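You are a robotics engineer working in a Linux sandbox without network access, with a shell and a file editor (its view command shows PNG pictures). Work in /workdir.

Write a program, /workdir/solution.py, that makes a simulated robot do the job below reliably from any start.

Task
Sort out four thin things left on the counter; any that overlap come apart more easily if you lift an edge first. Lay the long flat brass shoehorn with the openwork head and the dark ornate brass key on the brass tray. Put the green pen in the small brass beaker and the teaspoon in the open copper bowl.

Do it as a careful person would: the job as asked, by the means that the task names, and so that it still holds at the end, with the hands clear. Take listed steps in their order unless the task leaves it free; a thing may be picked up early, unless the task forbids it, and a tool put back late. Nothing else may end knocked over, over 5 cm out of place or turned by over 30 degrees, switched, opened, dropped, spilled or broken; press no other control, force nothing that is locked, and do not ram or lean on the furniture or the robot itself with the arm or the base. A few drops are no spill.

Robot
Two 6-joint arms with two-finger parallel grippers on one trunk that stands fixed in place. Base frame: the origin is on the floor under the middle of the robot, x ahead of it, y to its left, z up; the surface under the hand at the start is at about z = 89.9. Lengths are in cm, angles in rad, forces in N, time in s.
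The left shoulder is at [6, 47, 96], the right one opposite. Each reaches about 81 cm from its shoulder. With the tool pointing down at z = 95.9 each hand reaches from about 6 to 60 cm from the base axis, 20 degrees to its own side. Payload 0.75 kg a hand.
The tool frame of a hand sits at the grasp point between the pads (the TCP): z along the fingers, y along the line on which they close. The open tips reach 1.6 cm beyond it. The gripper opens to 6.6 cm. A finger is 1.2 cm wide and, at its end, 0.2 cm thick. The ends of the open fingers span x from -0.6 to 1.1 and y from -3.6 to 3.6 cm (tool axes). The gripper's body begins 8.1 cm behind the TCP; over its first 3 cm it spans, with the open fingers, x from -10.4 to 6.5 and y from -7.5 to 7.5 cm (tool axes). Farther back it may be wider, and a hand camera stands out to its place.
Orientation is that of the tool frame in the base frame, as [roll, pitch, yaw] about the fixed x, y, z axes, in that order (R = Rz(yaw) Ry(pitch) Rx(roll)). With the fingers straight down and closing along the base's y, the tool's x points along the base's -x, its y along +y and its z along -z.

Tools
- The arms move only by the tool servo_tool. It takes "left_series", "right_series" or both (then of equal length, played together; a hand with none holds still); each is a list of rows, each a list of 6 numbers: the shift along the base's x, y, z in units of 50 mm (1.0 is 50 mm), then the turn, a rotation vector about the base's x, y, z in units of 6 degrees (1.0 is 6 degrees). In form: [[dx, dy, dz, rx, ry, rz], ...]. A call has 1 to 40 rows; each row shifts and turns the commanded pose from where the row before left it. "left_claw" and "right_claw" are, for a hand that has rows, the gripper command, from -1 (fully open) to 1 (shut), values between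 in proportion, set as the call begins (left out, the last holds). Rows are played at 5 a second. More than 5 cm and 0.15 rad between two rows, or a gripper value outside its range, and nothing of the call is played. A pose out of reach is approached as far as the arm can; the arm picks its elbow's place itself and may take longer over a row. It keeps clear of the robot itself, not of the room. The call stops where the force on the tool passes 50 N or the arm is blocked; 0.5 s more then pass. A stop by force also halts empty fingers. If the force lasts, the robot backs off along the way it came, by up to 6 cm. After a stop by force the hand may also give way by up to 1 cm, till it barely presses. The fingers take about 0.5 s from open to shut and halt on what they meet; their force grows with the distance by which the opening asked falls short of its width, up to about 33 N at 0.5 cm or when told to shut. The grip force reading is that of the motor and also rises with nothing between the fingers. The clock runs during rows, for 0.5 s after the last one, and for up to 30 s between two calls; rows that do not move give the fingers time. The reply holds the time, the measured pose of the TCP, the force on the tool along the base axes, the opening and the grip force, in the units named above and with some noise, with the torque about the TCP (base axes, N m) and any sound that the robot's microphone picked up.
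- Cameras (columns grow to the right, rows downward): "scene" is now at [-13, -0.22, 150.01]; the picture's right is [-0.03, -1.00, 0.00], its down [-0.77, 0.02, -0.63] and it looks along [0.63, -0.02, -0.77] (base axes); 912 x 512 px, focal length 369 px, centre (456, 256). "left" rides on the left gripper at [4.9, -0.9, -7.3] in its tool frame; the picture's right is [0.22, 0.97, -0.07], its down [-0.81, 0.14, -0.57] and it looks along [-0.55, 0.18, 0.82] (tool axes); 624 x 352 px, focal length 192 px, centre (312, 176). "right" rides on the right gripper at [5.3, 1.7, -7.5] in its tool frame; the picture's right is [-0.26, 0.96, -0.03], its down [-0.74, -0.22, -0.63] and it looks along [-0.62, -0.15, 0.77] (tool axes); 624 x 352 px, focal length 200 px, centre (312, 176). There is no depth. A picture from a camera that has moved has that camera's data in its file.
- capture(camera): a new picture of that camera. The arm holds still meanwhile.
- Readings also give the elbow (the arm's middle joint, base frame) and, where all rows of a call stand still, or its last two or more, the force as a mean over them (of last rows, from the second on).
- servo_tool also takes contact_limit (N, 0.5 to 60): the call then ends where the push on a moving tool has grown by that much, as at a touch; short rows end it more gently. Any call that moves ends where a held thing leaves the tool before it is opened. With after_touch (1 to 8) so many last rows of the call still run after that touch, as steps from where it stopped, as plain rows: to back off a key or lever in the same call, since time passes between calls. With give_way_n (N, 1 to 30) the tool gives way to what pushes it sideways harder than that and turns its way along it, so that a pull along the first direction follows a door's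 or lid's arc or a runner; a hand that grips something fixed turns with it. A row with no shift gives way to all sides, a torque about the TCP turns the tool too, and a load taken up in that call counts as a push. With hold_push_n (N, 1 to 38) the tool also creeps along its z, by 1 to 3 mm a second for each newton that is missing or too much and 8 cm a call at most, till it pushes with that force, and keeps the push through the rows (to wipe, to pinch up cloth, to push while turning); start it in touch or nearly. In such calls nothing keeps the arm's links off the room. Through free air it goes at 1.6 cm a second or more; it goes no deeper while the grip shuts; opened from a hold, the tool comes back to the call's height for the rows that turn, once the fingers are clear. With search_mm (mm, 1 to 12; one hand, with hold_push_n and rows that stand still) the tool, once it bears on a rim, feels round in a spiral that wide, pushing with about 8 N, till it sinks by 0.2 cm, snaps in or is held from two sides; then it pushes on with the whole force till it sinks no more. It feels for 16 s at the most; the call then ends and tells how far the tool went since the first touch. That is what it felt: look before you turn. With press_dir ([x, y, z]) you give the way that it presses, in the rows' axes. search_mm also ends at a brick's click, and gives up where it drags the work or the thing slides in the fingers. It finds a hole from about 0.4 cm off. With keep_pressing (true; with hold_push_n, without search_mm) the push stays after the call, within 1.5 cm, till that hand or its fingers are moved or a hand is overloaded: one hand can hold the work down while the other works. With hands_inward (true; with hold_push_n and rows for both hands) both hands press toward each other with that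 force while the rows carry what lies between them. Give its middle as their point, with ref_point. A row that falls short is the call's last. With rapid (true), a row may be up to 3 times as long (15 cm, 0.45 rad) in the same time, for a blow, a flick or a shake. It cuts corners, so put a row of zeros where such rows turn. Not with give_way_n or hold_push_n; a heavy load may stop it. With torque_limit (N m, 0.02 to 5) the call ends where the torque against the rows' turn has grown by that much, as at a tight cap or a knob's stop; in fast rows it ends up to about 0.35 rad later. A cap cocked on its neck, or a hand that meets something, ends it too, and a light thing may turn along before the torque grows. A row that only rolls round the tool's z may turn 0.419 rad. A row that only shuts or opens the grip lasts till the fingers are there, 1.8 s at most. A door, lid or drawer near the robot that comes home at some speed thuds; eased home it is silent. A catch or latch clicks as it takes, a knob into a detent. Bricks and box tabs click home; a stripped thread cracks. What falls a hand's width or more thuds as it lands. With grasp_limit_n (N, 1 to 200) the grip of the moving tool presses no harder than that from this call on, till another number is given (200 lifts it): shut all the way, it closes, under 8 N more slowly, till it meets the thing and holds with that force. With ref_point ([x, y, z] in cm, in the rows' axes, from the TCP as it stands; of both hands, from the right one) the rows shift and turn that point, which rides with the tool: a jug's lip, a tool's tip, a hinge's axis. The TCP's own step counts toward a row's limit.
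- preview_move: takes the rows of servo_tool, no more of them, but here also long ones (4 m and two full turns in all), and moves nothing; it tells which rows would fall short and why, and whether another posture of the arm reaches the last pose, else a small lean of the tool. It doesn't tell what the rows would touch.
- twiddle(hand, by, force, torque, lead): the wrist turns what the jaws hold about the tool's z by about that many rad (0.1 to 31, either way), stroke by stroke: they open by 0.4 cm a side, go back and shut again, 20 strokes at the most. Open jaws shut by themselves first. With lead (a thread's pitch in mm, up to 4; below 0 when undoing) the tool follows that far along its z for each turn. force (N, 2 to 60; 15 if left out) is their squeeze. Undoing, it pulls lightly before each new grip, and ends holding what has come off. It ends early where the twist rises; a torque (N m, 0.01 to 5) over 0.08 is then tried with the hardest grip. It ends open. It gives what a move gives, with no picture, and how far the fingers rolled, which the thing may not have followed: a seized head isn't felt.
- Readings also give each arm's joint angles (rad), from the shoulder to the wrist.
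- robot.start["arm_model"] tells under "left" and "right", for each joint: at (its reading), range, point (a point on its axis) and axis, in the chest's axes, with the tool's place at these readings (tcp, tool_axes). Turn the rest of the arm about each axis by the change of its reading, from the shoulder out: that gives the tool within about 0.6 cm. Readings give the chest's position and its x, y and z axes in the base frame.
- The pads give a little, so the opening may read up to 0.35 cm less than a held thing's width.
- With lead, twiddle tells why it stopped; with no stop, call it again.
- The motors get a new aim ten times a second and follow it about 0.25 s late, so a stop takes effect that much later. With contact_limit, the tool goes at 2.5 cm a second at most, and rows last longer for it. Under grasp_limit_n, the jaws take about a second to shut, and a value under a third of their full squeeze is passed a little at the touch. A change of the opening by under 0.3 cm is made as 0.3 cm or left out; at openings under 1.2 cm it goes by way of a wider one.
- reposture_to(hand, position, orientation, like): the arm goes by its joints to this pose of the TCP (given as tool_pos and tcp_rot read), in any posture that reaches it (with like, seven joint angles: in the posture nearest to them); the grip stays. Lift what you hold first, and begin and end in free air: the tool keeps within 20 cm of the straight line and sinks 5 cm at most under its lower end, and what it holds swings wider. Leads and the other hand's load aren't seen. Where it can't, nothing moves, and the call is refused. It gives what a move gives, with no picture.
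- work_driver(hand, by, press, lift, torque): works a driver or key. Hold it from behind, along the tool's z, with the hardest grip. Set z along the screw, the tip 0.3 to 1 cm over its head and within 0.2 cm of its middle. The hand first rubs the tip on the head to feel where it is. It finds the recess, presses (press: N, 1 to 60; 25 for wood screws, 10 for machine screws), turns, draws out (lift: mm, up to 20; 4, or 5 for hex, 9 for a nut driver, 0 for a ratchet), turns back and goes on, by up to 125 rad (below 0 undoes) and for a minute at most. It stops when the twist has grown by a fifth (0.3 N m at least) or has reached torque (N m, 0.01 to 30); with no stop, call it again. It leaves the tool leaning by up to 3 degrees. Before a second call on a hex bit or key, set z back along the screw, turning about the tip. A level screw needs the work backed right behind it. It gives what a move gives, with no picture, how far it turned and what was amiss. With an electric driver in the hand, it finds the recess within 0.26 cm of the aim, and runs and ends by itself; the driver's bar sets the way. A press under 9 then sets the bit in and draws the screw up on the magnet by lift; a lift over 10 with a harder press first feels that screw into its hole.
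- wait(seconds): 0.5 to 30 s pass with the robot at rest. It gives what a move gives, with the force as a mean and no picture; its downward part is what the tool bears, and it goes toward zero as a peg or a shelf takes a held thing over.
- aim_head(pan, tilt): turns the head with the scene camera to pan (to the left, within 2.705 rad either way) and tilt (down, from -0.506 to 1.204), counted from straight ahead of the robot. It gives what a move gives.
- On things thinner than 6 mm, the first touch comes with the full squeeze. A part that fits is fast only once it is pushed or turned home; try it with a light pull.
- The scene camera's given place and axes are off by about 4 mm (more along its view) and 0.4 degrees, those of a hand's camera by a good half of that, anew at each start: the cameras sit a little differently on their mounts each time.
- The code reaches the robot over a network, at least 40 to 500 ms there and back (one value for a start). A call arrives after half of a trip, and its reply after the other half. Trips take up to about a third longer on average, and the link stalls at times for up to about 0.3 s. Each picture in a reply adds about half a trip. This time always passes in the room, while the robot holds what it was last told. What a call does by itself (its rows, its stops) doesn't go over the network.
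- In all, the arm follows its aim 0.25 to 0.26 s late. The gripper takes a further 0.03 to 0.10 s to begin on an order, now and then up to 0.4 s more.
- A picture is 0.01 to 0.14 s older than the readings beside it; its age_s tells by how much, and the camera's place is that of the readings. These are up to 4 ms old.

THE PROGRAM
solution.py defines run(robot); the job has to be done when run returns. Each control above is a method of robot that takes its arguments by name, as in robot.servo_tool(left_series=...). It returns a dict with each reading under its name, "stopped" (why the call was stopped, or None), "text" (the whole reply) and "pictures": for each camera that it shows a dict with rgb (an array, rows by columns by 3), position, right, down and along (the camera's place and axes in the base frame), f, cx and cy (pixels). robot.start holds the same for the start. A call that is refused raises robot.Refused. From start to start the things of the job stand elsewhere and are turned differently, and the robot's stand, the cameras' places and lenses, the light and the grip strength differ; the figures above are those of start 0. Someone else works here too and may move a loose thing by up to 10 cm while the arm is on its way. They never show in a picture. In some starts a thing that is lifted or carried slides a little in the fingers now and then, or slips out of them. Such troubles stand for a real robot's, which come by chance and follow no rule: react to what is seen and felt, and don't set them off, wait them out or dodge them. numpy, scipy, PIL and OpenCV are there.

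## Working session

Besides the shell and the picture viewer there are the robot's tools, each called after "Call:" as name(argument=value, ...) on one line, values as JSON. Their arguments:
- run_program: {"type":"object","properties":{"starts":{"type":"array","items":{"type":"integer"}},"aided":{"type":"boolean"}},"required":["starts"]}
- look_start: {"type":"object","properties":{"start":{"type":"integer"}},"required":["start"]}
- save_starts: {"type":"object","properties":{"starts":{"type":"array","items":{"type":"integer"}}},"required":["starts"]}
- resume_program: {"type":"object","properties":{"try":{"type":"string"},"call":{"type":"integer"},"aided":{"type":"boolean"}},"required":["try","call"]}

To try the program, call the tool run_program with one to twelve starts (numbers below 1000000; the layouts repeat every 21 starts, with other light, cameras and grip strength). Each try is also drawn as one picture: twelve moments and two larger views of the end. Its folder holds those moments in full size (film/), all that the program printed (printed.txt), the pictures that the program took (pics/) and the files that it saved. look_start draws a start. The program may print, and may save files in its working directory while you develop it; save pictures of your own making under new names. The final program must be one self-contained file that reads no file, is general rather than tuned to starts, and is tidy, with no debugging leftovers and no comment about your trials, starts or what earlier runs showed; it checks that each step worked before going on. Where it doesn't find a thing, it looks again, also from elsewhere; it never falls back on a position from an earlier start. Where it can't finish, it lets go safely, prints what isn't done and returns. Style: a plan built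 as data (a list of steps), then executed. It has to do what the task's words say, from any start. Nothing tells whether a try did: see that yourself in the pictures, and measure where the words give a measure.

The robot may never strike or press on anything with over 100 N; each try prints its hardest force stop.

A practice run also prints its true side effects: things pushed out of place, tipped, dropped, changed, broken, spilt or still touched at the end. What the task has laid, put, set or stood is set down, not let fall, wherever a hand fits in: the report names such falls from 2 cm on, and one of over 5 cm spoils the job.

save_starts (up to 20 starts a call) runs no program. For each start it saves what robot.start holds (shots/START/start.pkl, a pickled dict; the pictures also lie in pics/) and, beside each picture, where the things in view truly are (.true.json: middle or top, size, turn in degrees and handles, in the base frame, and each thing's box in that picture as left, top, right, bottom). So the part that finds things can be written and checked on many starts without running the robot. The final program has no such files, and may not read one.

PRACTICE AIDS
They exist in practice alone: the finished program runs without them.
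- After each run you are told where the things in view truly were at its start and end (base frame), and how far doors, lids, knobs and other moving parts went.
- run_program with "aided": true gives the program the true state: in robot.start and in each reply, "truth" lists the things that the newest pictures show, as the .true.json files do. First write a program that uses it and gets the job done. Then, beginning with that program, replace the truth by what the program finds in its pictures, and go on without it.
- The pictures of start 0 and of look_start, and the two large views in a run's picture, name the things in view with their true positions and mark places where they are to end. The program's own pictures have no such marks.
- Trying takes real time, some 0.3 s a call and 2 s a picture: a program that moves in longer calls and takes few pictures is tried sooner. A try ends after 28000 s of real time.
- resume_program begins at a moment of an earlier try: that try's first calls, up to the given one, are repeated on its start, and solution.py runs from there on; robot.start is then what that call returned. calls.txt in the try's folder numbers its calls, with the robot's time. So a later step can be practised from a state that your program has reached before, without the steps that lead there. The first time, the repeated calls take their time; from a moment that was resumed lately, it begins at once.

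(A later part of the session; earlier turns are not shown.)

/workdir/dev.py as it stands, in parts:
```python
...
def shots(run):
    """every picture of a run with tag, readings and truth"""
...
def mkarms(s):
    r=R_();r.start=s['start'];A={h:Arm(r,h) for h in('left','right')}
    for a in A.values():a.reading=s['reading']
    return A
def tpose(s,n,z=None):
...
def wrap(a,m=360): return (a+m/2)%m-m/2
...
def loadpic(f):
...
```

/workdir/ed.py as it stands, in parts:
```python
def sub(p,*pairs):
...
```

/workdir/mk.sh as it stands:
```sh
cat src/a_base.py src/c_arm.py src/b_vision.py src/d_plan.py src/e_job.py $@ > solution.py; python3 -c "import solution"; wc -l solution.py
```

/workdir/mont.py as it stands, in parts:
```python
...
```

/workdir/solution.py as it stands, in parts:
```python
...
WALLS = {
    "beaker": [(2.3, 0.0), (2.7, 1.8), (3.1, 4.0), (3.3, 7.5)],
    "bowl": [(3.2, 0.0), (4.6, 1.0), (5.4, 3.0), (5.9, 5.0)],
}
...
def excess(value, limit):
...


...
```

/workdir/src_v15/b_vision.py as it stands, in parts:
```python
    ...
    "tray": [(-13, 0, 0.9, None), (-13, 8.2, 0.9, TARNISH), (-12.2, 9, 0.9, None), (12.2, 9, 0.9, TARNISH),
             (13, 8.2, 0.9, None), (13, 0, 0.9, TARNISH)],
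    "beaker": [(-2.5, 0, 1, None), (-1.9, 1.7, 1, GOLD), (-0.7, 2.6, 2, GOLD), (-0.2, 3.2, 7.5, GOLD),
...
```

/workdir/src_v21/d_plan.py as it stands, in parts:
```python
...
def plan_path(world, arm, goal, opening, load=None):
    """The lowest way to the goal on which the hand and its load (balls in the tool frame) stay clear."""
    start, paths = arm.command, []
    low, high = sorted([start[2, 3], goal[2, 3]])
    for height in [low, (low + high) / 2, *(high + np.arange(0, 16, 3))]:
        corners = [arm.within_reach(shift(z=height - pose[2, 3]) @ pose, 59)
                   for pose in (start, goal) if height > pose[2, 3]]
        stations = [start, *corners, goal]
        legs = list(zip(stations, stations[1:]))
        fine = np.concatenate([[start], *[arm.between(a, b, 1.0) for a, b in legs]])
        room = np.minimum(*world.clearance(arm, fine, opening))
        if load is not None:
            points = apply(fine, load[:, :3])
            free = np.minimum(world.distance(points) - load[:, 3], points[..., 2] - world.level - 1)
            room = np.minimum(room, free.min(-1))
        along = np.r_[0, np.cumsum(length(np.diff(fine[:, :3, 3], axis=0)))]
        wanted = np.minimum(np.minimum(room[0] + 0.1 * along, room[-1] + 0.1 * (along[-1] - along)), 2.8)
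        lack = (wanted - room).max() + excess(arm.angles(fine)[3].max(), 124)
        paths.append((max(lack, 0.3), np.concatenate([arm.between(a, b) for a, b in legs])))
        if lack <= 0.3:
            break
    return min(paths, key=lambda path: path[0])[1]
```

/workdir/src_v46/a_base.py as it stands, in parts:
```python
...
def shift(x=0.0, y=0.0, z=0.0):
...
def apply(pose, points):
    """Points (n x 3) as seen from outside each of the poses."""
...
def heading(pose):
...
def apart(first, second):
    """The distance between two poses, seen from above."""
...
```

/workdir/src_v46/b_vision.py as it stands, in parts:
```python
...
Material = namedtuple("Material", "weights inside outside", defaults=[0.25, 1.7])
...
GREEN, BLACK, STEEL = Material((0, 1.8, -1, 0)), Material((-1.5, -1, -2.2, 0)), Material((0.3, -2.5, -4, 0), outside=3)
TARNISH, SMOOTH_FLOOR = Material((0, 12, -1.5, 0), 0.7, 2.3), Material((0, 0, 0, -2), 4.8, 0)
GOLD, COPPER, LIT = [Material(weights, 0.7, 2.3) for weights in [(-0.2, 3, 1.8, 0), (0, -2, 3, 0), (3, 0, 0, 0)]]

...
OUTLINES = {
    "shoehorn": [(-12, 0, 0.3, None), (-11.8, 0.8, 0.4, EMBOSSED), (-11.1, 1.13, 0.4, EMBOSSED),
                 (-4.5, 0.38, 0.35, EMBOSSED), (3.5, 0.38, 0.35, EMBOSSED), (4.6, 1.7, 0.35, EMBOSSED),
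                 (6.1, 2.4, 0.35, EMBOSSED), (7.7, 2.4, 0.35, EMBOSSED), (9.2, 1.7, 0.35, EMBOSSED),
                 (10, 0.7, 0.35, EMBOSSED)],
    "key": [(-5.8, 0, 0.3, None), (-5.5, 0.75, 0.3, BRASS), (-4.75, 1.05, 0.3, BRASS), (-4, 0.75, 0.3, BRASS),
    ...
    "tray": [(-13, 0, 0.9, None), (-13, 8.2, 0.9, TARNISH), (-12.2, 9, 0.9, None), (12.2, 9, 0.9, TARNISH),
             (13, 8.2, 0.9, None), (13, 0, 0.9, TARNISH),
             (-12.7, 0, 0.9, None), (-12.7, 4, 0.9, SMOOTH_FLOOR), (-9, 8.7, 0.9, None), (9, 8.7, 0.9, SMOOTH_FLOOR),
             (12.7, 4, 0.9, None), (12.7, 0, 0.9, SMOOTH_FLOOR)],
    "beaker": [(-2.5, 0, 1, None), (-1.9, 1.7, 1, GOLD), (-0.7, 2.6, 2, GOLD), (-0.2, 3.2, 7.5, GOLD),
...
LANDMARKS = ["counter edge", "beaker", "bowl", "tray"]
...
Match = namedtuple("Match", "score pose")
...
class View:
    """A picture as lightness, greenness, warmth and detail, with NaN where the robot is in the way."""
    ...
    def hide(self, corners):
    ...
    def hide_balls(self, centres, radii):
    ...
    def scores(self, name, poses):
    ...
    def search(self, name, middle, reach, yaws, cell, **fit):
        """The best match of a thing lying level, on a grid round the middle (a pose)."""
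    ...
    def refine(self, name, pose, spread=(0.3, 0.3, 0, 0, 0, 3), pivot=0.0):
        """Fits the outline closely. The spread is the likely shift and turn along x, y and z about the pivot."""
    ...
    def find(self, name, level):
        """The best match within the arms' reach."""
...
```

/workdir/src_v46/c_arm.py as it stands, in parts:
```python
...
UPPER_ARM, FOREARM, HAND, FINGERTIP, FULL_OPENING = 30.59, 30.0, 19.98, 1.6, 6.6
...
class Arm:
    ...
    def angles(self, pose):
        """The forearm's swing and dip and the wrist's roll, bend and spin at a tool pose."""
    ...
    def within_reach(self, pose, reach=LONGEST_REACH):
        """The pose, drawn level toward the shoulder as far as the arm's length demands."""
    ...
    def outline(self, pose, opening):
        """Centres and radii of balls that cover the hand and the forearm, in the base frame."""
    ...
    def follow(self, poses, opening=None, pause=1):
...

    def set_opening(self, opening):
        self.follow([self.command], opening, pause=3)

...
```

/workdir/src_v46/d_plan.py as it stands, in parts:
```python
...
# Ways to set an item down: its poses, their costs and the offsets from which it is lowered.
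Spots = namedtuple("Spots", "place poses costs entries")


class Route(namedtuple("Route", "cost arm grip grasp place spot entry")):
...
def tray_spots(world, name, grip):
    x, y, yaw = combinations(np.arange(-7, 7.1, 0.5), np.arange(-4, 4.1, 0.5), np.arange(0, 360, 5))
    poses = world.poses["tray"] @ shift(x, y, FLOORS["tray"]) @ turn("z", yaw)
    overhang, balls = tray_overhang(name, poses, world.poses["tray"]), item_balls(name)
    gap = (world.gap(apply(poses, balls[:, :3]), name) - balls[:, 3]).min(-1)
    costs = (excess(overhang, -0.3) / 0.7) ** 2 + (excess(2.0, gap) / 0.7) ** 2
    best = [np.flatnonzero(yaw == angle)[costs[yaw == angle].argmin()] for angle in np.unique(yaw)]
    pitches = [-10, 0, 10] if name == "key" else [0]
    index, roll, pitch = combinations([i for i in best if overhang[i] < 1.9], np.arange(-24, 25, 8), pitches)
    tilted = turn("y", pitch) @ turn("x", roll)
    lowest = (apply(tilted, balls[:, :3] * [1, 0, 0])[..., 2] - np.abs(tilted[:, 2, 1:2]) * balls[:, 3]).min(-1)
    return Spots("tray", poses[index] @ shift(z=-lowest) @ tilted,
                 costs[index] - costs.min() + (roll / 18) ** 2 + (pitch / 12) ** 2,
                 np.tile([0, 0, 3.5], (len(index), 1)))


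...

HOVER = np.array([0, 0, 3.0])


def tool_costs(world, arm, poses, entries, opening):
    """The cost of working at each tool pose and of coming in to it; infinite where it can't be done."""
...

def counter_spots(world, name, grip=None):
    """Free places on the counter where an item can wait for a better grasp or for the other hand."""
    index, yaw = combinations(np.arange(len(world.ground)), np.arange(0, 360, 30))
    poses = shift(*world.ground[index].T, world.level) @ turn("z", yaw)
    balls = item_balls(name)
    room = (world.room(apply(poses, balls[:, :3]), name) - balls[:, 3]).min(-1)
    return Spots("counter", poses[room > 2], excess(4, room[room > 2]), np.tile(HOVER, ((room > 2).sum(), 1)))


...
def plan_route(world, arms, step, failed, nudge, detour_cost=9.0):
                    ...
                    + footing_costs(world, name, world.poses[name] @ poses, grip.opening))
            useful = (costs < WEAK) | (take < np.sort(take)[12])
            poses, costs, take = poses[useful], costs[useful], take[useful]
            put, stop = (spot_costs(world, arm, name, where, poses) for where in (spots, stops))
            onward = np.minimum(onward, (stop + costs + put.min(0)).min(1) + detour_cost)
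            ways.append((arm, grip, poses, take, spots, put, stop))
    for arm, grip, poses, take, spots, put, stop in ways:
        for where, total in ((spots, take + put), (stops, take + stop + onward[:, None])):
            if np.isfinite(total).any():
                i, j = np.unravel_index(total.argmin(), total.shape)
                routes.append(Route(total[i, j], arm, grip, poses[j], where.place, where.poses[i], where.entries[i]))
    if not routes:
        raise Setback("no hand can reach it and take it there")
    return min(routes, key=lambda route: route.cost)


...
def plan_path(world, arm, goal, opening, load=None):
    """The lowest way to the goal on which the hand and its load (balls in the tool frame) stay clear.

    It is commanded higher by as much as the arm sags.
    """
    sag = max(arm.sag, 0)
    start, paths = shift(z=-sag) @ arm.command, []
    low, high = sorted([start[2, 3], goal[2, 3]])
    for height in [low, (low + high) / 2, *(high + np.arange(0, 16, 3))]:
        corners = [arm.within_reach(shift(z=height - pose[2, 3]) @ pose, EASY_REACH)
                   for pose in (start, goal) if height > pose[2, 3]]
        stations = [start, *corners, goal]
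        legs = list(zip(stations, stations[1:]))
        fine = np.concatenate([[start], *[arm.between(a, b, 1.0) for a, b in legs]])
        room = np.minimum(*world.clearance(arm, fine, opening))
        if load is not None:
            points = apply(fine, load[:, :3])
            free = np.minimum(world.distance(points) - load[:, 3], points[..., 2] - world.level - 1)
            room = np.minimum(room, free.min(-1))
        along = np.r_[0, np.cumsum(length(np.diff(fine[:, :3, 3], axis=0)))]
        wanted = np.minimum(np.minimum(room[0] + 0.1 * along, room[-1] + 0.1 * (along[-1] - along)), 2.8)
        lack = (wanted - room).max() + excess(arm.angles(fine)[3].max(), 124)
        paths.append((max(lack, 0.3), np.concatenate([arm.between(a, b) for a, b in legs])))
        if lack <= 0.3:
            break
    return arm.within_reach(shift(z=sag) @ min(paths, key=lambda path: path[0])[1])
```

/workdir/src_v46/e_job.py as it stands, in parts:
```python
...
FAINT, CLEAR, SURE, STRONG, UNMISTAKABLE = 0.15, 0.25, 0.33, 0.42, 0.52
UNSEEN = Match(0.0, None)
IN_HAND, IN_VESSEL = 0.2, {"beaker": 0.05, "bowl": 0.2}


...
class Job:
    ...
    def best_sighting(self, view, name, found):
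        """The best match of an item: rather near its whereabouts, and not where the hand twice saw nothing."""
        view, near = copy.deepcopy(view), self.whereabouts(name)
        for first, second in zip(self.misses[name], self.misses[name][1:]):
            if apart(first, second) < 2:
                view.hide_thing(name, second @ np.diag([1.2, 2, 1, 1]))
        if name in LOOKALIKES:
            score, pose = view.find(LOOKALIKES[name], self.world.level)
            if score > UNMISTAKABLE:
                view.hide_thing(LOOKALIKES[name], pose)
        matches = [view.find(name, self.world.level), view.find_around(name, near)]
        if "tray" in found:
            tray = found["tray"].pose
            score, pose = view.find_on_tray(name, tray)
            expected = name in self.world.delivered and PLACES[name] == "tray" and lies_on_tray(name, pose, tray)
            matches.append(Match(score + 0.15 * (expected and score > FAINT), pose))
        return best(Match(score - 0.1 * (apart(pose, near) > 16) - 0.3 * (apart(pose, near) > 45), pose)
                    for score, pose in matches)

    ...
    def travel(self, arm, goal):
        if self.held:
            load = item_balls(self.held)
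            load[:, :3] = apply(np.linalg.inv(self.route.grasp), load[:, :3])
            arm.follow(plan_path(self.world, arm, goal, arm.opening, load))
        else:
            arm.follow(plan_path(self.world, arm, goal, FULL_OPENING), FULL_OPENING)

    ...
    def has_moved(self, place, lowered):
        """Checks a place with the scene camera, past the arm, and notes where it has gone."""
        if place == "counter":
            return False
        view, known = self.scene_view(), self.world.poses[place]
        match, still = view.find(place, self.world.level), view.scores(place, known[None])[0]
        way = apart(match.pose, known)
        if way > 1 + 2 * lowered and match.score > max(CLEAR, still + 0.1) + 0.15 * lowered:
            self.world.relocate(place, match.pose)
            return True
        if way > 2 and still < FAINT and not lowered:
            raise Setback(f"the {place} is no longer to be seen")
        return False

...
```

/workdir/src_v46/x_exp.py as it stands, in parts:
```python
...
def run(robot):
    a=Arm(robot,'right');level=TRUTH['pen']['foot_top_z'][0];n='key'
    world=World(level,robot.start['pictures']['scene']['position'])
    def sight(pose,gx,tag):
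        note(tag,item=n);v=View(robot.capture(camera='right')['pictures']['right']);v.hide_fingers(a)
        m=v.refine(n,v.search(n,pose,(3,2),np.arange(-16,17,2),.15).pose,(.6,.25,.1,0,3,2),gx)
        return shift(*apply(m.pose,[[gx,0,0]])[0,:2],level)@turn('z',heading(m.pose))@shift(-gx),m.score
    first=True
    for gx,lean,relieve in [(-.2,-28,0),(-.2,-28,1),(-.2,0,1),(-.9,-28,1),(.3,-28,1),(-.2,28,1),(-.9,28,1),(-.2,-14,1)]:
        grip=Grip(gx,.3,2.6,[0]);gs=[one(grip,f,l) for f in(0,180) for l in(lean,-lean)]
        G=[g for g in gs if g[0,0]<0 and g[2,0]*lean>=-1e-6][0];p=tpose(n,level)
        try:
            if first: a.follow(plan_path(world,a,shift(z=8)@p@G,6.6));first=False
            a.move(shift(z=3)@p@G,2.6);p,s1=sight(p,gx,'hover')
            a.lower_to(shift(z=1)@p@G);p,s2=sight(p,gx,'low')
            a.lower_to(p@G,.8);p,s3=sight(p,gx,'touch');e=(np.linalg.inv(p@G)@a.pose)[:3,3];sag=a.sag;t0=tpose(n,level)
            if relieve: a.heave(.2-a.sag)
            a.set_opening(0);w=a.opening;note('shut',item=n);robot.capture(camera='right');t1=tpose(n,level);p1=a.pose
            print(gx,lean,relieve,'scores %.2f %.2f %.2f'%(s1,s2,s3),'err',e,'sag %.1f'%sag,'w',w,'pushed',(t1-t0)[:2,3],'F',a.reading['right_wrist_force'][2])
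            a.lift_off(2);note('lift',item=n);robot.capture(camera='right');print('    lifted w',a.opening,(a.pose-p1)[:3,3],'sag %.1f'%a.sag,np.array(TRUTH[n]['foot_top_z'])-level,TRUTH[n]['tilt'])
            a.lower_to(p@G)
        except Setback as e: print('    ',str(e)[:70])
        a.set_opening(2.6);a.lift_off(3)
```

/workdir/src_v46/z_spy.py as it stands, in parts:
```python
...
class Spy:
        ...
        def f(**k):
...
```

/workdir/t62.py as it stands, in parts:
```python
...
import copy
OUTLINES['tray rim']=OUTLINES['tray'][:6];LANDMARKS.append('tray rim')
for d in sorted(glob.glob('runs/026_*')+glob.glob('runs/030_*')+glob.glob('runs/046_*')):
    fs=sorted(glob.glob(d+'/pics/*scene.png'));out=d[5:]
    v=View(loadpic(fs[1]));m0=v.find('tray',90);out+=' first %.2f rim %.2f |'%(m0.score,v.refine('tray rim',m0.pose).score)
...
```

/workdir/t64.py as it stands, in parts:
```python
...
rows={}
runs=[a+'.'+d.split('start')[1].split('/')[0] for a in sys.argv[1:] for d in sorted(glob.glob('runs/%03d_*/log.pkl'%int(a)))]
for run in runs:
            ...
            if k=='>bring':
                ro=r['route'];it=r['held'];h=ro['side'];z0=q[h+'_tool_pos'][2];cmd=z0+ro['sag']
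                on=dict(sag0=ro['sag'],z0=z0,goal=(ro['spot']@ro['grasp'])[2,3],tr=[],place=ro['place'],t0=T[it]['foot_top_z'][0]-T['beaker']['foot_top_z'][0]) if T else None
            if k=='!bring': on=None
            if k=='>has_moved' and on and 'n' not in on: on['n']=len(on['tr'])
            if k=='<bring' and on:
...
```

```bash
cd /workdir && cat > t65.py <<'EOF'
from dev import *
D={}
for d in sorted(glob.glob('runs/0[1-4]*_start*')):
    fs=sorted(glob.glob(d+'/pics/*scene.png'))
    if len(fs)>14: D[d.split('start')[1]]=fs
OUTLINES['tray rim']=OUTLINES['tray'][:6];LANDMARKS.append('tray rim')
S=[]
for s,fs in D.items():
    for kind,f in(('empty',fs[1]),('loaded',fs[-1])):
        v=View(loadpic(f))
        m=v.find('tray',90) if kind=='empty' else v.search('tray rim',m.pose,(12,12),np.arange(-20,21,4),.5)
        S.append((s,kind,f,m.pose,v.refine('tray',m.pose).score,v.refine('tray rim',m.pose).score))
pickle.dump(S,open('tmp/trays.pkl','wb'))
print(len(D))
for x in sorted(S,key=lambda x:x[5])[:20]: print(x[0],x[1],'%.2f %.2f'%x[4:])
EOF
timeout 570 python3 t65.py
```

```text
106
220 loaded 0.06 0.23
49 empty 0.47 0.30
49 loaded 0.34 0.32
274 loaded 0.20 0.36
274 empty 0.51 0.39
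42 loaded 0.34 0.44
79 empty 0.56 0.45
185 loaded 0.45 0.48
185 empty 0.56 0.48
42 empty 0.57 0.49
18 empty 0.54 0.49
18 loaded 0.28 0.49
77 loaded 0.37 0.49
13 loaded 0.44 0.50
3 empty 0.59 0.50
236 loaded 0.48 0.50
3 loaded 0.34 0.51
236 empty 0.54 0.51
50 loaded 0.45 0.51
22 loaded 0.47 0.52
```

```bash
cd /workdir && cat > t66.py <<'EOF'
from dev import *
import copy,sys
S=[x for x in pickle.load(open('tmp/trays.pkl','rb')) if x[:2]!=('220','loaded')]
LANDMARKS.append('t')
def rim(m): return [(-13,0,.9,None),(-13,8.2,.9,m),(-12.2,9,.9,None),(12.2,9,.9,m),(13,8.2,.9,None),(13,0,.9,m)]
def inner(m,a=4,b=9): return [(-12.7,0,.9,None),(-12.7,a,.9,m),(-b,8.7,.9,None),(b,8.7,.9,m),(12.7,a,.9,None),(12.7,0,.9,m)]
M=Material
V={'now':OUTLINES['tray'],'rim':rim(TARNISH),
 'rim+ridge':rim(TARNISH)+inner(M((0,0,0,2),0,6)),
 'rim+ridge.4':rim(TARNISH)+inner(M((0,0,0,2),.4,6)),
 'rim-2.5':rim(M((0,12,-2.5,0),.7,2.3)),'rim18':rim(M((0,18,-2.5,0),.7,2.3)),'rim16/-1':rim(M((0,16,-1,0),.7,2.3)),
 'in1.5':rim(M((0,12,-1.5,0),1.5,2.3)),'in1.5o3':rim(M((0,12,-1.5,0),1.5,3)),'in1.2-2.5':rim(M((0,12,-2.5,0),1.2,2.8)),
 'det':rim(M((0,12,-1.5,.6),.7,4)),'det3':rim(M((0,12,-2,.4),1,3))}
views=[(x,View(loadpic(x[2]))) for x in sorted(S,key=lambda x:x[5])[:10]]
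print([x[:2] for x,_ in views])
for k,o in V.items():
    OUTLINES['t']=o;t=[];f=[];e=[]
    for x,v in views:
        m=v.refine('t',x[3]);t.append(m.score);e.append(apart(m.pose,x[3]))
        w=copy.deepcopy(v);w.hide(apply(m.pose,[(x,y,.9) for x in(-14,14) for y in(-10,10)]))
        f.append(w.search('t',shift(56,0,90),(25,46),np.arange(0,180,4),.5).score)
    print('%-12s'%k,np.array(t),np.array(f),'%.1f'%max(e),flush=True)
EOF
timeout 570 python3 t66.py
```

```text
[('49', 'empty'), ('49', 'loaded'), ('274', 'loaded'), ('274', 'empty'), ('42', 'loaded'), ('79', 'empty'), ('185', 'loaded'), ('185', 'empty'), ('42', 'empty'), ('18', 'empty')]
now          [0.47 0.34 0.2  0.51 0.34 0.56 0.45 0.56 0.57 0.54] [0.16 0.17 0.2  0.21 0.17 0.23 0.24 0.22 0.26 0.22] 0.3
rim          [0.3  0.32 0.36 0.39 0.44 0.45 0.48 0.48 0.49 0.49] [0.13 0.12 0.2  0.22 0.14 0.21 0.13 0.15 0.15 0.17] 0.3
rim+ridge    [0.26 0.28 0.3  0.36 0.44 0.46 0.43 0.41 0.44 0.44] [0.12 0.1  0.14 0.16 0.11 0.2  0.12 0.15 0.16 0.12] 0.7
rim+ridge.4  [0.21 0.22 0.33 0.34 0.4  0.39 0.37 0.37 0.43 0.35] [0.13 0.11 0.15 0.14 0.08 0.21 0.1  0.11 0.15 0.14] 0.6
rim-2.5      [0.29 0.3  0.37 0.4  0.44 0.44 0.51 0.52 0.48 0.5 ] [0.11 0.1  0.18 0.21 0.13 0.21 0.13 0.12 0.14 0.12] 0.6
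rim18        [0.42 0.42 0.48 0.51 0.57 0.58 0.61 0.61 0.61 0.61] [0.18 0.16 0.25 0.22 0.18 0.26 0.14 0.2  0.22 0.18] 0.1
rim16/-1     [0.41 0.4  0.42 0.46 0.52 0.58 0.54 0.52 0.56 0.56] [0.17 0.18 0.25 0.22 0.18 0.25 0.14 0.21 0.2  0.18] 0.4
in1.5        [0.33 0.38 0.42 0.43 0.43 0.59 0.58 0.58 0.46 0.55] [0.18 0.16 0.26 0.21 0.19 0.25 0.15 0.18 0.2  0.22] 0.7
in1.5o3      [0.34 0.38 0.45 0.48 0.46 0.61 0.59 0.59 0.49 0.57] [0.19 0.18 0.26 0.21 0.19 0.26 0.17 0.19 0.2  0.21] 0.8
in1.2-2.5    [0.38 0.41 0.45 0.48 0.48 0.56 0.58 0.57 0.5  0.56] [0.15 0.14 0.23 0.19 0.17 0.21 0.13 0.16 0.17 0.18] 0.8
det          [0.34 0.35 0.49 0.48 0.49 0.56 0.57 0.58 0.55 0.45] [0.24 0.2  0.26 0.28 0.17 0.24 0.15 0.23 0.31 0.21] 0.4
det3         [0.34 0.36 0.48 0.46 0.49 0.53 0.57 0.55 0.54 0.5 ] [0.17 0.14 0.26 0.21 0.15 0.22 0.14 0.18 0.19 0.19] 0.6
```

```bash
cd /workdir && cat > t67.py <<'EOF'
from dev import *
import copy,sys
S=[x for x in pickle.load(open('tmp/trays.pkl','rb')) if x[:2]!=('220','loaded') and x[1]=='loaded']
m=Material((0,15,-3,0),1.0,2.6)
OUTLINES['tray']=[(-13,0,.9,None),(-13,8.2,.9,m),(-12.2,9,.9,None),(12.2,9,.9,m),(13,8.2,.9,None),(13,0,.9,m)]
R=[]
for x in S:
    v=View(loadpic(x[2]));m=v.find('tray',90)
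    v.hide(apply(m.pose,[(x,y,.9) for x in(-14,14) for y in(-10,10)]));f=v.find('tray',90)
    R.append((m.score,f.score,m.score-f.score,apart(m.pose,x[3]),*(m.pose-x[3])[:2,3],wrap(heading(m.pose)-heading(x[3]),180)))
print(np.percentile(R,[0,5,50,95,100],axis=0))
EOF
cat > t68.py <<'EOF'
from dev import *
import sys
m=Material((0,15,-3,0),1.0,2.6)
V={'old':OUTLINES['tray'],'new':[(-13,0,.9,None),(-13,8.2,.9,m),(-12.2,9,.9,None),(12.2,9,.9,m),(13,8.2,.9,None),(13,0,.9,m)]}
runs=[a+'.'+d.split('start')[1].split('/')[0] for a in sys.argv[1:] for d in sorted(glob.glob('runs/%03d_*/log.pkl'%int(a)))]
R={k:[] for k in V};E={k:[] for k in V}
for run in runs:
    for s in shots(run):
        if s['cam']!='scene' or 'tray' not in s['truth']: continue
        i=s['info']
        if s['tag']=='>has_moved' and i['args'][0]=='tray':
            v=View(s['pic'],i['off'])
            for a in mkarms(s).values():
                c,r=a.outline(a.pose,a.opening);v.hide_balls(c,r+1.3)
            for k,o in V.items():
                OUTLINES['tray']=o;m=v.find('tray',i['level']);kn=i['poses']['tray'];st=v.scores('tray',kn[None])[0];w=apart(m.pose,kn)
                R[k].append((m.score,st,w))
                if w>1 and m.score>max(.25,st+.1) or w>2 and st<.15: print(run,s['reading']['time'],k,'m %.2f still %.2f way %.1f trueway %.1f z %.1f'%(m.score,st,w,apart(kn,tpose(s,'tray')),s['reading'][i['route']['side']+'_tool_pos'][2]-i['level']),flush=True)
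for k in V: print(k,len(R[k]));print(np.percentile(R[k],[0,5,50,95,100],axis=0))
EOF
timeout 570 python3 t67.py > tmp/t67.txt & timeout 570 python3 t68.py 24 25 27 47; wait; cat tmp/t67.txt
```

```text
24.190 101.6 old m 0.19 still 0.13 way 40.7 trueway 0.3 z 2.7
24.196 144.0 old m 0.19 still 0.14 way 30.6 trueway 0.3 z 2.9
24.197 142.2 old m 0.23 still 0.07 way 20.0 trueway 0.7 z 2.6
25.190 191.4 old m 0.17 still 0.09 way 40.7 trueway 0.6 z 3.0
25.79 81.6 new m 0.45 still 0.34 way 1.6 trueway 1.0 z 6.8
25.79 87.9 new m 0.46 still 0.31 way 1.0 trueway 1.0 z 2.6
27.232 450.8 old m 0.26 still 0.09 way 73.6 trueway 0.8 z 2.6
27.238 546.7 old m 0.54 still 0.26 way 1.1 trueway 1.3 z 5.5
27.238 546.7 new m 0.56 still 0.38 way 1.5 trueway 1.3 z 5.5
27.240 157.7 old m 0.56 still 0.30 way 1.5 trueway 1.7 z 7.4
27.240 157.7 new m 0.58 still 0.35 way 1.5 trueway 1.7 z 7.4
27.242 149.5 old m 0.37 still 0.23 way 1.0 trueway 0.3 z 2.3
old 123
[[ 0.14  0.07  0.03]
 [ 0.2   0.14  0.06]
 [ 0.39  0.36  0.27]
 [ 0.56  0.55 12.36]
 [ 0.58  0.57 73.57]]
new 123
[[ 0.26  0.22  0.07]
 [ 0.36  0.31  0.14]
 [ 0.51  0.47  0.4 ]
 [ 0.6   0.58  1.14]
 [ 0.62  0.6  41.55]]
[[ 0.44  0.11  0.25  0.03 -0.85 -0.77 -3.61]
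 [ 0.59  0.14  0.35  0.1  -0.17 -0.4  -1.96]
 [ 0.71  0.2   0.49  0.26  0.14 -0.03 -0.14]
 [ 0.74  0.3   0.59  0.65  0.47  0.4   2.24]
 [ 0.75  0.33  0.61  1.09  0.76  1.08  3.39]]
```

```bash
cd /workdir && cat > e.py <<'EOF'
from ed import *
sub('src/b_vision.py',
("TARNISH, SMOOTH_FLOOR = Material((0, 12, -1.5, 0), 0.7, 2.3), Material((0, 0, 0, -2), 4.8, 0)\n","TARNISH = Material((0, 15, -3, 0), 1.0, 2.6)\n"),
("""(13, 0, 0.9, TARNISH),
             (-12.7, 0, 0.9, None), (-12.7, 4, 0.9, SMOOTH_FLOOR), (-9, 8.7, 0.9, None), (9, 8.7, 0.9, SMOOTH_FLOOR),
             (12.7, 4, 0.9, None), (12.7, 0, 0.9, SMOOTH_FLOOR)],""","(13, 0, 0.9, TARNISH)],"))
sub('src/c_arm.py',
('''    def set_opening(self''','''    def glide(self, path, opening=None, stages=1):
        """Follows a path in stages, each commanded higher by as much as the arm then sags."""
        for stage in np.array_split(path, min(stages, len(path))):
            self.follow(self.within_reach(shift(z=max(self.sag, 0)) @ stage), opening)

    def set_opening(self'''))
sub('src/d_plan.py',
('''stay clear.

    It is commanded higher by as much as the arm sags.
    """
    sag = max(arm.sag, 0)
    start, paths = shift(z=-sag) @ arm.command, []
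''','''stay clear."""
    start, paths = shift(z=-max(arm.sag, 0)) @ arm.command, []
'''),
("np.arange(0, 16, 3))]","np.arange(0, 16, 1.5))]"),
("    return arm.within_reach(shift(z=sag) @ min(paths, key=lambda path: path[0])[1])","    return min(paths, key=lambda path: path[0])[1]"),
("np.tile([0, 0, 3.5], (len(index), 1)))","np.tile(HOVER, (len(index), 1)))"),
("""HOVER = np.array([0, 0, 3.0])


""",""),
('''Spots = namedtuple("Spots", "place poses costs entries")
''','''Spots = namedtuple("Spots", "place poses costs entries")
HOVER = np.array([0, 0, 3.0])
'''),
('''def counter_spots(''','''def spin_costs(arm, starts, goals):
    """The cost of a long turn of the wrist with an item in the fingers."""
    return (excess(np.abs(arm.angles(goals)[4] - arm.angles(starts)[4]), 120) / 100) ** 2


def counter_spots('''),
("""            if np.isfinite(total).any():
""","""            if np.isfinite(total).any():
                total += spin_costs(arm, world.poses[name] @ poses, where.poses[:, None] @ poses)
"""))
sub('src/e_job.py',
("""            arm.follow(plan_path(self.world, arm, goal, arm.opening, load))
""","""            arm.glide(plan_path(self.world, arm, goal, arm.opening, load), stages=1 if self.route.place in WALLS else 3)
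"""),
("arm.follow(plan_path(self.world, arm, goal, FULL_OPENING), FULL_OPENING)","arm.glide(plan_path(self.world, arm, goal, FULL_OPENING), FULL_OPENING)"),
("if way > 1 + 2 * lowered and match","if 1 + 2 * lowered < way < NEARBY and match"),
("(apart(pose, near) > 16)","(apart(pose, near) > NEARBY)"),
("UNSEEN = Match(0.0, None)\n","UNSEEN = Match(0.0, None)\nNEARBY = 16.0  # a thing that was moved is still within this distance\n"))
EOF
python3 e.py && sh mk.sh && awk 'length>120' solution.py; python3 mock.py 0 1 2 8 3,slip 5,move 7,stop | grep -v '^Done\|\['; sh mk.sh src/z_spy.py
```

```text
1193 solution.py
The pen: it is not between the fingers
The key: the tray can't be reached with this grasp
The shoehorn: force
The shoehorn: force
The shoehorn: force
The pen: force
1242 solution.py
```

Call:
run_program(starts=[274,220,305,306,307,308,309,310], aided=true)

```text
start 274: the program ran to its end; ended at 409 s after 247 calls; force stops 0; side effects: none; picture: runs/048_start274/film.png
truly, at the start (base frame, cm): brass big key middle [49.1, -23.4, 89.7], turned -83.0 degrees; tarnished brass tray middle [67.7, -24.6, 90.2], turned -85.0 degrees; teaspoon middle [54.2, -9.2, 90.2], turned -83.0 degrees; copper weighing bowl middle [64.8, 2.1, 92.0], turned 83.0 degrees; brass shoehorn middle [48.2, -11.1, 89.7], turned -3.0 degrees; pen middle [34.4, 16.5, 90.0], turned -87.0 degrees; brass beaker middle [58.8, 22.2, 93.2], turned 84.0 degrees; coin middle [51.3, 64.0, 89.6], turned -83.0 degrees; gift card middle [31.7, 75.2, 89.5], turned -3.0 degrees; card reader enter key middle [53.6, 69.2, 91.9], slid to -0.0 (shut 0.0, open 0.2); coin middle [55.2, 65.0, 89.6], turned -83.0 degrees; card reader cancel key middle [52.7, 72.3,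 91.9], slid to -0.0 (shut 0.0, open 0.2)
truly, at the end (base frame, cm): brass big key middle [64.9, -20.0, 90.0], turned 154.0 degrees; tarnished brass tray middle [67.7, -24.6, 90.2], turned -85.0 degrees; teaspoon middle [63.2, 1.8, 93.1], turned -128.0 degrees; copper weighing bowl middle [62.6, -0.4, 92.0], turned 88.0 degrees; brass shoehorn middle [67.9, -23.8, 90.5], turned -22.0 degrees; pen middle [60.1, 20.5, 96.4], turned 129.0 degrees; brass beaker middle [58.8, 22.2, 93.2], turned 84.0 degrees; coin middle [51.3, 64.0, 89.6], turned -83.0 degrees; gift card middle [31.7, 75.2, 89.5], turned -3.0 degrees; card reader enter key middle [53.6, 69.2, 91.9], slid to -0.0 (shut 0.0, open 0.2); coin middle [55.2, 65.0, 89.6], turned -83.0 degrees; card reader cancel key middle [52.7, 72.3, 91.9], slid to -0.0 (shut 0.0, open 0.2)
truly, parts that move: card reader enter key slides from 0 (shut) to 2 (open) mm: -0 at the start, -0 to -0 on the way, -0 at the end; card reader cancel key slides from 0 (shut) to 2 (open) mm: -0 at the start, -0 to -0 on the way, -0 at the end; shop scale tare button slides from 0 (shut) to 2 (open) mm: -0 at the start, -0 to -0 on the way, -0 at the end; left stock cupboard door turns from 0 (shut) to 108 (open) degrees: 0 at the start, 0 to 0 on the way, 0 at the end; counter kettle bail turns from 0 (shut) to 70 (open) degrees: 0 at the start, 0 to 0 on the way, 0 at the end; left hot plate heat dial turns from 210 (shut) to 0 (open) degrees: 210 at the start, 210 to 210 on the way, 210 at the end; right stock cupboard door turns from 0 (shut) to 108 (open) degrees: 0 at the start, 0 to 0 on the way, 0 at the end; counter pressure cooker yoke turns from 0 (shut) to 70 (open) degrees: 0 at the start, 0 to 0 on the way, 0 at the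 end
The key: it is not where it was seen
The key: the tray is no longer to be seen
Done: shoehorn to the tray
Done: key to the tray
Done: pen to the beaker
Done: teaspoon to the bowl

start 220: the program ran to its end; ended at 460 s after 253 calls; force stops 0; side effects: none; picture: runs/048_start220/film.png
truly, at the start (base frame, cm): brass big key middle [38.2, -15.1, 90.4], turned -91.0 degrees; tarnished brass tray middle [56.8, -17.5, 90.9], turned -91.0 degrees; teaspoon middle [45.2, -1.7, 90.8], turned -91.0 degrees; copper weighing bowl middle [57.3, 3.4, 92.6], turned 59.0 degrees; brass shoehorn middle [38.9, -2.8, 90.4], turned -11.0 degrees; pen middle [33.7, 25.6, 90.6], turned -140.0 degrees; brass beaker middle [57.3, 25.2, 93.9], turned 54.0 degrees
truly, at the end (base frame, cm): brass big key middle [53.0, -13.1, 90.7], turned -16.0 degrees; tarnished brass tray middle [56.8, -17.4, 90.9], turned -91.0 degrees; teaspoon middle [58.9, 4.6, 93.7], turned -153.0 degrees; copper weighing bowl middle [57.3, 3.4, 92.6], turned 59.0 degrees; brass shoehorn middle [56.7, -16.4, 91.2], turned -27.0 degrees; pen middle [57.3, 23.2, 97.3], turned 75.0 degrees; brass beaker middle [57.3, 25.2, 93.9], turned 54.0 degrees; mug middle [60.1, -56.5, 94.9], turned 109.0 degrees; guarantee card middle [58.5, -35.0, 90.3], turned -1.0 degrees; steel teapot lid middle [58.8, -71.5, 101.4], turned 29.0 degrees; coin middle [52.6, 71.1, 90.2], turned -91.0 degrees; steel teapot middle [58.7, -71.5, 95.6], turned 29.0 degrees; coin middle [56.6, 71.6, 90.2], turned 89.0 degrees
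truly, parts that move: top right unit drawer slides from 0 (shut) to 475 (open) mm: 0 at the start, 0 to 0 on the way, 0 at the end; card reader enter key slides from 0 (shut) to 2 (open) mm: -0 at the start, -0 to -0 on the way, -0 at the end; counter kettle bail turns from 0 (shut) to 70 (open) degrees: 0 at the start, 0 to 0 on the way, 0 at the end; right stock cupboard door turns from 0 (shut) to 108 (open) degrees: 0 at the start, 0 to 0 on the way, 0 at the end; left hot plate heat dial turns from 210 (shut) to 0 (open) degrees: 210 at the start, 210 to 210 on the way, 210 at the end; shop scale tare button slides from 0 (shut) to 2 (open) mm: -0 at the start, -0 to -0 on the way, -0 at the end; left stock cupboard door turns from 0 (shut) to 108 (open) degrees: 0 at the start, 0 to 0 on the way, 0 at the end; counter clamp spindle slides from 0 (shut) to 16 (open) mm: -0 at the start, -0 to -0 on the way, -0 at the end
The shoehorn: stopped in row 5 (right hand): the held thing left the tool; the commanded pose is now the measured one
The key: it is not where it was seen
The key: stopped in row 5 (right hand): the held thing left the tool; the commanded pose is now the measured one
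Done: shoehorn to the tray
Done: key to the tray
Done: pen to the beaker
Done: teaspoon to the bowl

start 305: the program ran to its end; ended at 296 s after 186 calls; force stops 0; side effects: none; picture: runs/048_start305/film.png
truly, at the start (base frame, cm): brass big key middle [46.2, -16.9, 91.0], turned -84.0 degrees; tarnished brass tray middle [64.3, -17.6, 91.5], turned -87.0 degrees; teaspoon middle [51.4, -2.8, 91.5], turned -84.0 degrees; copper weighing bowl middle [58.6, 5.3, 93.2], turned -88.0 degrees; brass shoehorn middle [45.3, -4.7, 91.0], turned -4.0 degrees; pen middle [41.5, 14.6, 91.2], turned 41.0 degrees; brass beaker middle [62.5, 15.2, 94.5], turned 168.0 degrees; coin middle [49.1, 70.4, 90.9], turned -84.0 degrees; coin middle [53.0, 71.4, 90.9], turned -84.0 degrees; card reader enter key middle [51.5, 75.6, 93.2], slid to -0.0 (shut 0.0, open 0.2); gift card middle [29.7, 81.8, 90.8], turned -4.0 degrees; card reader cancel key middle [50.6, 78.7, 93.2], slid to -0.0 (shut 0.0, open 0.2)
truly, at the end (base frame, cm): brass big key middle [60.8, -13.1, 91.3], turned -16.0 degrees; tarnished brass tray middle [64.3, -17.6, 91.5], turned -87.0 degrees; teaspoon middle [60.2, 6.9, 94.4], turned -139.0 degrees; copper weighing bowl middle [58.6, 5.3, 93.2], turned -88.0 degrees; brass shoehorn middle [64.7, -17.1, 91.6], turned -27.0 degrees; pen middle [63.7, 13.5, 97.8], turned 123.0 degrees; brass beaker middle [62.5, 15.2, 94.5], turned 168.0 degrees; coin middle [49.1, 70.4, 90.9], turned -84.0 degrees; coin middle [53.0, 71.4, 90.9], turned -84.0 degrees; card reader enter key middle [51.5, 75.6, 93.2], slid to -0.0 (shut 0.0, open 0.2); gift card middle [29.7, 81.8, 90.8], turned -4.0 degrees; card reader cancel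 key middle [50.6, 78.7, 93.2], slid to -0.0 (shut 0.0, open 0.2)
truly, parts that move: card reader enter key slides from 0 (shut) to 2 (open) mm: -0 at the start, -0 to -0 on the way, -0 at the end; card reader cancel key slides from 0 (shut) to 2 (open) mm: -0 at the start, -0 to -0 on the way, -0 at the end; card reader five key slides from 0 (shut) to 2 (open) mm: -0 at the start, -0 to -0 on the way, -0 at the end; shop scale tare button slides from 0 (shut) to 2 (open) mm: -0 at the start, -0 to -0 on the way, -0 at the end; right stock cupboard door turns from 0 (shut) to 108 (open) degrees: 0 at the start, 0 to 0 on the way, 0 at the end; counter kettle bail turns from 0 (shut) to 70 (open) degrees: 0 at the start, 0 to 0 on the way, 0 at the end; left hot plate heat dial turns from 210 (shut) to 0 (open) degrees: 210 at the start, 210 to 210 on the way, 210 at the end; left stock cupboard door turns from 0 (shut) to 108 (open) degrees: 0 at the start, 0 to 0 on the way, 0 at the end
Done: shoehorn to the tray
Done: key to the tray
Done: pen to the beaker
Done: teaspoon to the bowl

start 306: the program ran to its end; ended at 391 s after 228 calls; force stops 0; side effects: teaspoon was let fall 2 cm into its place; picture: runs/048_start306/film.png
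truly, at the start (base frame, cm): brass big key middle [41.0, -18.3, 90.3], turned -90.0 degrees; tarnished brass tray middle [59.5, -21.1, 90.8], turned -90.0 degrees; teaspoon middle [47.7, -4.8, 90.8], turned -90.0 degrees; copper weighing bowl middle [60.0, 4.5, 92.6], turned -167.0 degrees; brass shoehorn middle [41.4, -6.0, 90.3], turned -10.0 degrees; pen middle [40.8, 8.5, 90.6], turned -15.0 degrees; brass beaker middle [54.1, 20.7, 93.8], turned -72.0 degrees
truly, at the end (base frame, cm): brass big key middle [57.0, -25.6, 90.6], turned -165.0 degrees; tarnished brass tray middle [59.4, -21.1, 90.8], turned -90.0 degrees; teaspoon middle [61.5, 7.0, 93.9], turned -139.0 degrees; copper weighing bowl middle [60.0, 4.5, 92.6], turned -167.0 degrees; brass shoehorn middle [59.8, -21.5, 90.9], turned -151.0 degrees; pen middle [54.9, 18.7, 97.1], turned 109.0 degrees; brass beaker middle [54.1, 20.7, 93.8], turned -72.0 degrees; coin middle [53.2, 68.3, 90.2], turned -90.0 degrees; guarantee card middle [61.8, -37.7, 90.2], turned 0.0 degrees; mug middle [63.9, -59.2, 94.8], turned 110.0 degrees; coin middle [57.2, 68.8, 90.2], turned -90.0 degrees; gift card middle [35.2, 81.7, 90.1], turned -10.0 degrees
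truly, parts that move: right stock cupboard door turns from 0 (shut) to 108 (open) degrees: 0 at the start, 0 to 0 on the way, 0 at the end; counter kettle bail turns from 0 (shut) to 70 (open) degrees: 0 at the start, 0 to 0 on the way, 0 at the end; left hot plate heat dial turns from 210 (shut) to 0 (open) degrees: 210 at the start, 210 to 210 on the way, 210 at the end; counter pressure cooker yoke turns from 0 (shut) to 70 (open) degrees: 0 at the start, 0 to 0 on the way, 0 at the end; counter clamp spindle slides from 0 (shut) to 16 (open) mm: -0 at the start, -0 to -0 on the way, -0 at the end; counter pressure cooker clamp screw turns from 0 (shut) to 1080 (open) degrees: -0 at the start, -0 to -0 on the way, -0 at the end
The key: it is not where it was seen
The pen: stopped in row 5 (left hand): the held thing left the tool; the commanded pose is now the measured one
Done: shoehorn to the tray
Done: key to the tray
Done: pen to the beaker
Done: teaspoon to the bowl

start 307: the program ran to its end; ended at 395 s after 206 calls; force stops 0; side effects: none; picture: runs/048_start307/film.png
truly, at the start (base frame, cm): brass big key middle [41.1, -13.5, 90.2], turned -89.0 degrees; tarnished brass tray middle [59.2, -15.7, 90.7], turned -95.0 degrees; teaspoon middle [47.7, 0.0, 90.6], turned -89.0 degrees; copper weighing bowl middle [59.5, 10.7, 92.4], turned -102.0 degrees; brass shoehorn middle [41.4, -1.2, 90.2], turned -9.0 degrees; pen middle [38.8, 17.6, 90.4], turned 100.0 degrees; brass beaker middle [62.8, 21.2, 93.7], turned -174.0 degrees
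truly, at the end (base frame, cm): brass big key middle [56.0, -11.3, 90.5], turned 179.0 degrees; tarnished brass tray middle [59.2, -15.7, 90.7], turned -95.0 degrees; teaspoon middle [61.1, 12.4, 93.6], turned -130.0 degrees; copper weighing bowl middle [59.5, 10.7, 92.4], turned -102.0 degrees; brass shoehorn middle [59.6, -15.6, 90.7], turned -35.0 degrees; pen middle [63.4, 19.1, 97.0], turned 113.0 degrees; brass beaker middle [62.9, 21.2, 93.7], turned -174.0 degrees; mug middle [64.3, -54.2, 94.7], turned 111.0 degrees; steel teapot lid middle [63.5, -69.3, 101.2], turned 31.0 degrees; coin middle [52.7, 73.1, 90.0], turned -89.0 degrees; guarantee card middle [62.0, -32.8, 90.0], turned 1.0 degrees
truly, parts that move: top right unit drawer slides from 0 (shut) to 475 (open) mm: 0 at the start, 0 to 0 on the way, 0 at the end; counter kettle bail turns from 0 (shut) to 70 (open) degrees: 0 at the start, 0 to 0 on the way, 0 at the end; right stock cupboard door turns from 0 (shut) to 108 (open) degrees: 0 at the start, 0 to 0 on the way, 0 at the end; right hot plate heat dial turns from 210 (shut) to 0 (open) degrees: 210 at the start, 210 to 210 on the way, 210 at the end; left hot plate heat dial turns from 210 (shut) to 0 (open) degrees: 210 at the start, 210 to 210 on the way, 210 at the end; counter pressure cooker yoke turns from 0 (shut) to 70 (open) degrees: 0 at the start, 0 to 0 on the way, 0 at the end; counter clamp spindle slides from 0 (shut) to 16 (open) mm: -0 at the start, -0 to -0 on the way, -0 at the end; counter pressure cooker clamp screw turns from 0 (shut) to 1080 (open) degrees: -0 at the start, -0 to -0 on the way, -0 at the end
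The key: it is not where it was seen
Done: shoehorn to the tray
Done: key to the tray
Done: pen to the beaker
Done: teaspoon to the bowl

start 308: the program ran to its end; ended at 322 s after 192 calls; force stops 0; side effects: none; picture: runs/048_start308/film.png
truly, at the start (base frame, cm): brass big key middle [42.0, -18.8, 90.1], turned -88.0 degrees; tarnished brass tray middle [60.8, -20.3, 90.6], turned -88.0 degrees; teaspoon middle [48.4, -5.1, 90.5], turned -88.0 degrees; copper weighing bowl middle [60.5, 5.1, 92.3], turned 61.0 degrees; brass shoehorn middle [42.2, -6.5, 90.1], turned -8.0 degrees; pen middle [33.5, 12.5, 90.3], turned -162.0 degrees; brass beaker middle [53.5, 25.5, 93.6], turned 43.0 degrees
truly, at the end (base frame, cm): brass big key middle [57.4, -15.6, 90.4], turned -17.0 degrees; tarnished brass tray middle [60.8, -20.3, 90.6], turned -88.0 degrees; teaspoon middle [61.1, 7.3, 93.5], turned -137.0 degrees; copper weighing bowl middle [60.4, 5.1, 92.3], turned 61.0 degrees; brass shoehorn middle [61.2, -19.8, 90.7], turned -28.0 degrees; pen middle [53.4, 23.5, 96.9], turned 87.0 degrees; brass beaker middle [53.5, 25.5, 93.6], turned 43.0 degrees; coin middle [52.3, 68.0, 89.9], turned -88.0 degrees; coin middle [56.3, 68.6, 89.9], turned -88.0 degrees; gift card middle [33.9, 81.0, 89.9], turned -8.0 degrees; card reader enter key middle [55.1, 72.9, 92.3], slid to -0.0 (shut 0.0, open 0.2); guarantee card middle [63.3, -37.7, 90.0], turned 2.0 degrees; card reader cancel key middle [54.6, 76.2, 92.3], slid to -0.0 (shut 0.0, open 0.2); mug middle [65.9, -59.2, 94.6], turned 112.0 degrees
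truly, parts that move: card reader enter key slides from 0 (shut) to 2 (open) mm: -0 at the start, -0 to -0 on the way, -0 at the end; card reader cancel key slides from 0 (shut) to 2 (open) mm: -0 at the start, -0 to -0 on the way, -0 at the end; card reader five key slides from 0 (shut) to 2 (open) mm: -0 at the start, -0 to -0 on the way, -0 at the end; shop scale tare button slides from 0 (shut) to 2 (open) mm: -0 at the start, -0 to -0 on the way, -0 at the end; left stock cupboard door turns from 0 (shut) to 108 (open) degrees: 0 at the start, 0 to 0 on the way, 0 at the end; counter kettle bail turns from 0 (shut) to 70 (open) degrees: 0 at the start, 0 to 0 on the way, 0 at the end; right stock cupboard door turns from 0 (shut) to 108 (open) degrees: 0 at the start, 0 to 0 on the way, 0 at the end; left hot plate heat dial turns from 210 (shut) to 0 (open) degrees: 210 at the start, 210 to 210 on the way, 210 at the end
Done: shoehorn to the tray
Done: key to the tray
Done: pen to the beaker
Done: teaspoon to the bowl

start 309: the program ran to its end; ended at 373 s after 195 calls; force stops 0; side effects: teaspoon was let fall 2 cm into its place; picture: runs/048_start309/film.png
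truly, at the start (base frame, cm): brass big key middle [39.2, -18.4, 89.9], turned -89.0 degrees; tarnished brass tray middle [57.9, -20.3, 90.4], turned -89.0 degrees; teaspoon middle [45.8, -4.9, 90.4], turned -89.0 degrees; copper weighing bowl middle [59.7, 2.3, 92.2], turned 177.0 degrees; brass shoehorn middle [39.6, -6.1, 90.0], turned -9.0 degrees; pen middle [37.3, 12.1, 90.2], turned 145.0 degrees; brass beaker middle [61.1, 21.0, 93.4], turned 120.0 degrees
truly, at the end (base frame, cm): brass big key middle [55.4, -15.6, 90.2], turned -30.0 degrees; tarnished brass tray middle [57.9, -20.3, 90.4], turned -90.0 degrees; teaspoon middle [61.3, 3.9, 93.4], turned -116.0 degrees; copper weighing bowl middle [59.7, 2.3, 92.2], turned 177.0 degrees; brass shoehorn middle [58.3, -19.9, 90.5], turned -30.0 degrees; pen middle [60.7, 19.0, 96.8], turned 75.0 degrees; brass beaker middle [61.1, 21.0, 93.4], turned 120.0 degrees; coin middle [51.1, 68.2, 89.8], turned -89.0 degrees; guarantee card middle [60.1, -37.7, 89.8], turned 1.0 degrees; mug middle [62.2, -59.2, 94.4], turned 111.0 degrees; coin middle [55.1, 68.7, 89.8], turned 91.0 degrees; gift card middle [33.0, 81.5, 89.7], turned -9.0 degrees; steel teapot lid middle [61.4, -74.2, 101.0], turned 31.0 degrees
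truly, parts that move: counter kettle bail turns from 0 (shut) to 70 (open) degrees: 0 at the start, 0 to 0 on the way, 0 at the end; right stock cupboard door turns from 0 (shut) to 108 (open) degrees: 0 at the start, 0 to 0 on the way, 0 at the end; left hot plate heat dial turns from 210 (shut) to 0 (open) degrees: 210 at the start, 210 to 210 on the way, 210 at the end; shop scale tare button slides from 0 (shut) to 2 (open) mm: -0 at the start, -0 to -0 on the way, -0 at the end; counter pressure cooker yoke turns from 0 (shut) to 70 (open) degrees: 0 at the start, 0 to 0 on the way, 0 at the end; counter clamp spindle slides from 0 (shut) to 16 (open) mm: -0 at the start, -0 to -0 on the way, -0 at the end; counter pressure cooker clamp screw turns from 0 (shut) to 1080 (open) degrees: -0 at the start, -0 to -0 on the way, -0 at the end
Done: shoehorn to the tray
Done: key to the tray
Done: pen to the beaker
Done: teaspoon to the bowl

start 310: the program ran to its end; ended at 456 s after 223 calls; force stops 0; side effects: none; picture: runs/048_start310/film.png
truly, at the start (base frame, cm): brass big key middle [44.8, -15.1, 90.7], turned -96.0 degrees; tarnished brass tray middle [63.2, -19.2, 91.2], turned -96.0 degrees; teaspoon middle [53.0, -2.5, 91.1], turned -96.0 degrees; copper weighing bowl middle [61.5, 4.5, 92.9], turned -98.0 degrees; brass shoehorn middle [46.7, -2.9, 90.7], turned -16.0 degrees; pen middle [48.6, 19.6, 90.9], turned -1.0 degrees; brass beaker middle [62.8, 19.6, 94.2], turned -91.0 degrees
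truly, at the end (base frame, cm): brass big key middle [60.2, -14.2, 91.0], turned -17.0 degrees; tarnished brass tray middle [63.2, -19.0, 91.2], turned -96.0 degrees; teaspoon middle [62.2, 1.4, 94.4], turned 99.0 degrees; copper weighing bowl middle [61.5, 4.4, 92.9], turned -98.0 degrees; brass shoehorn middle [63.7, -18.6, 91.3], turned -36.0 degrees; pen middle [64.3, 18.0, 97.6], turned 116.0 degrees; brass beaker middle [62.8, 19.5, 94.2], turned -91.0 degrees; mug middle [62.8, -58.4, 95.2], turned 104.0 degrees; steel teapot lid middle [60.2, -73.2, 101.7], turned 24.0 degrees; guarantee card middle [63.2, -36.8, 90.6], turned -6.0 degrees
truly, parts that move: top right unit drawer slides from 0 (shut) to 475 (open) mm: 0 at the start, 0 to 0 on the way, 0 at the end; counter kettle bail turns from 0 (shut) to 70 (open) degrees: 0 at the start, 0 to 0 on the way, 0 at the end; right stock cupboard door turns from 0 (shut) to 108 (open) degrees: 0 at the start, 0 to 0 on the way, 0 at the end; left hot plate heat dial turns from 210 (shut) to 0 (open) degrees: 210 at the start, 210 to 210 on the way, 210 at the end; shop scale tare button slides from 0 (shut) to 2 (open) mm: -0 at the start, -0 to -0 on the way, -0 at the end; left stock cupboard door turns from 0 (shut) to 108 (open) degrees: 0 at the start, 0 to 0 on the way, 0 at the end; counter clamp spindle slides from 0 (shut) to 16 (open) mm: -0 at the start, -0 to -0 on the way, -0 at the end; counter pressure cooker clamp screw turns from 0 (shut) to 1080 (open) degrees: -0 at the start, -0 to -0 on the way, -0 at the end
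The teaspoon: it lies out of reach for this grasp
The teaspoon: it lies out of reach for this grasp
The teaspoon: it lies out of reach for this grasp
The teaspoon: it is not where it was seen
Done: shoehorn to the tray
Done: key to the tray
Done: pen to the beaker
Done: teaspoon to the bowl
```

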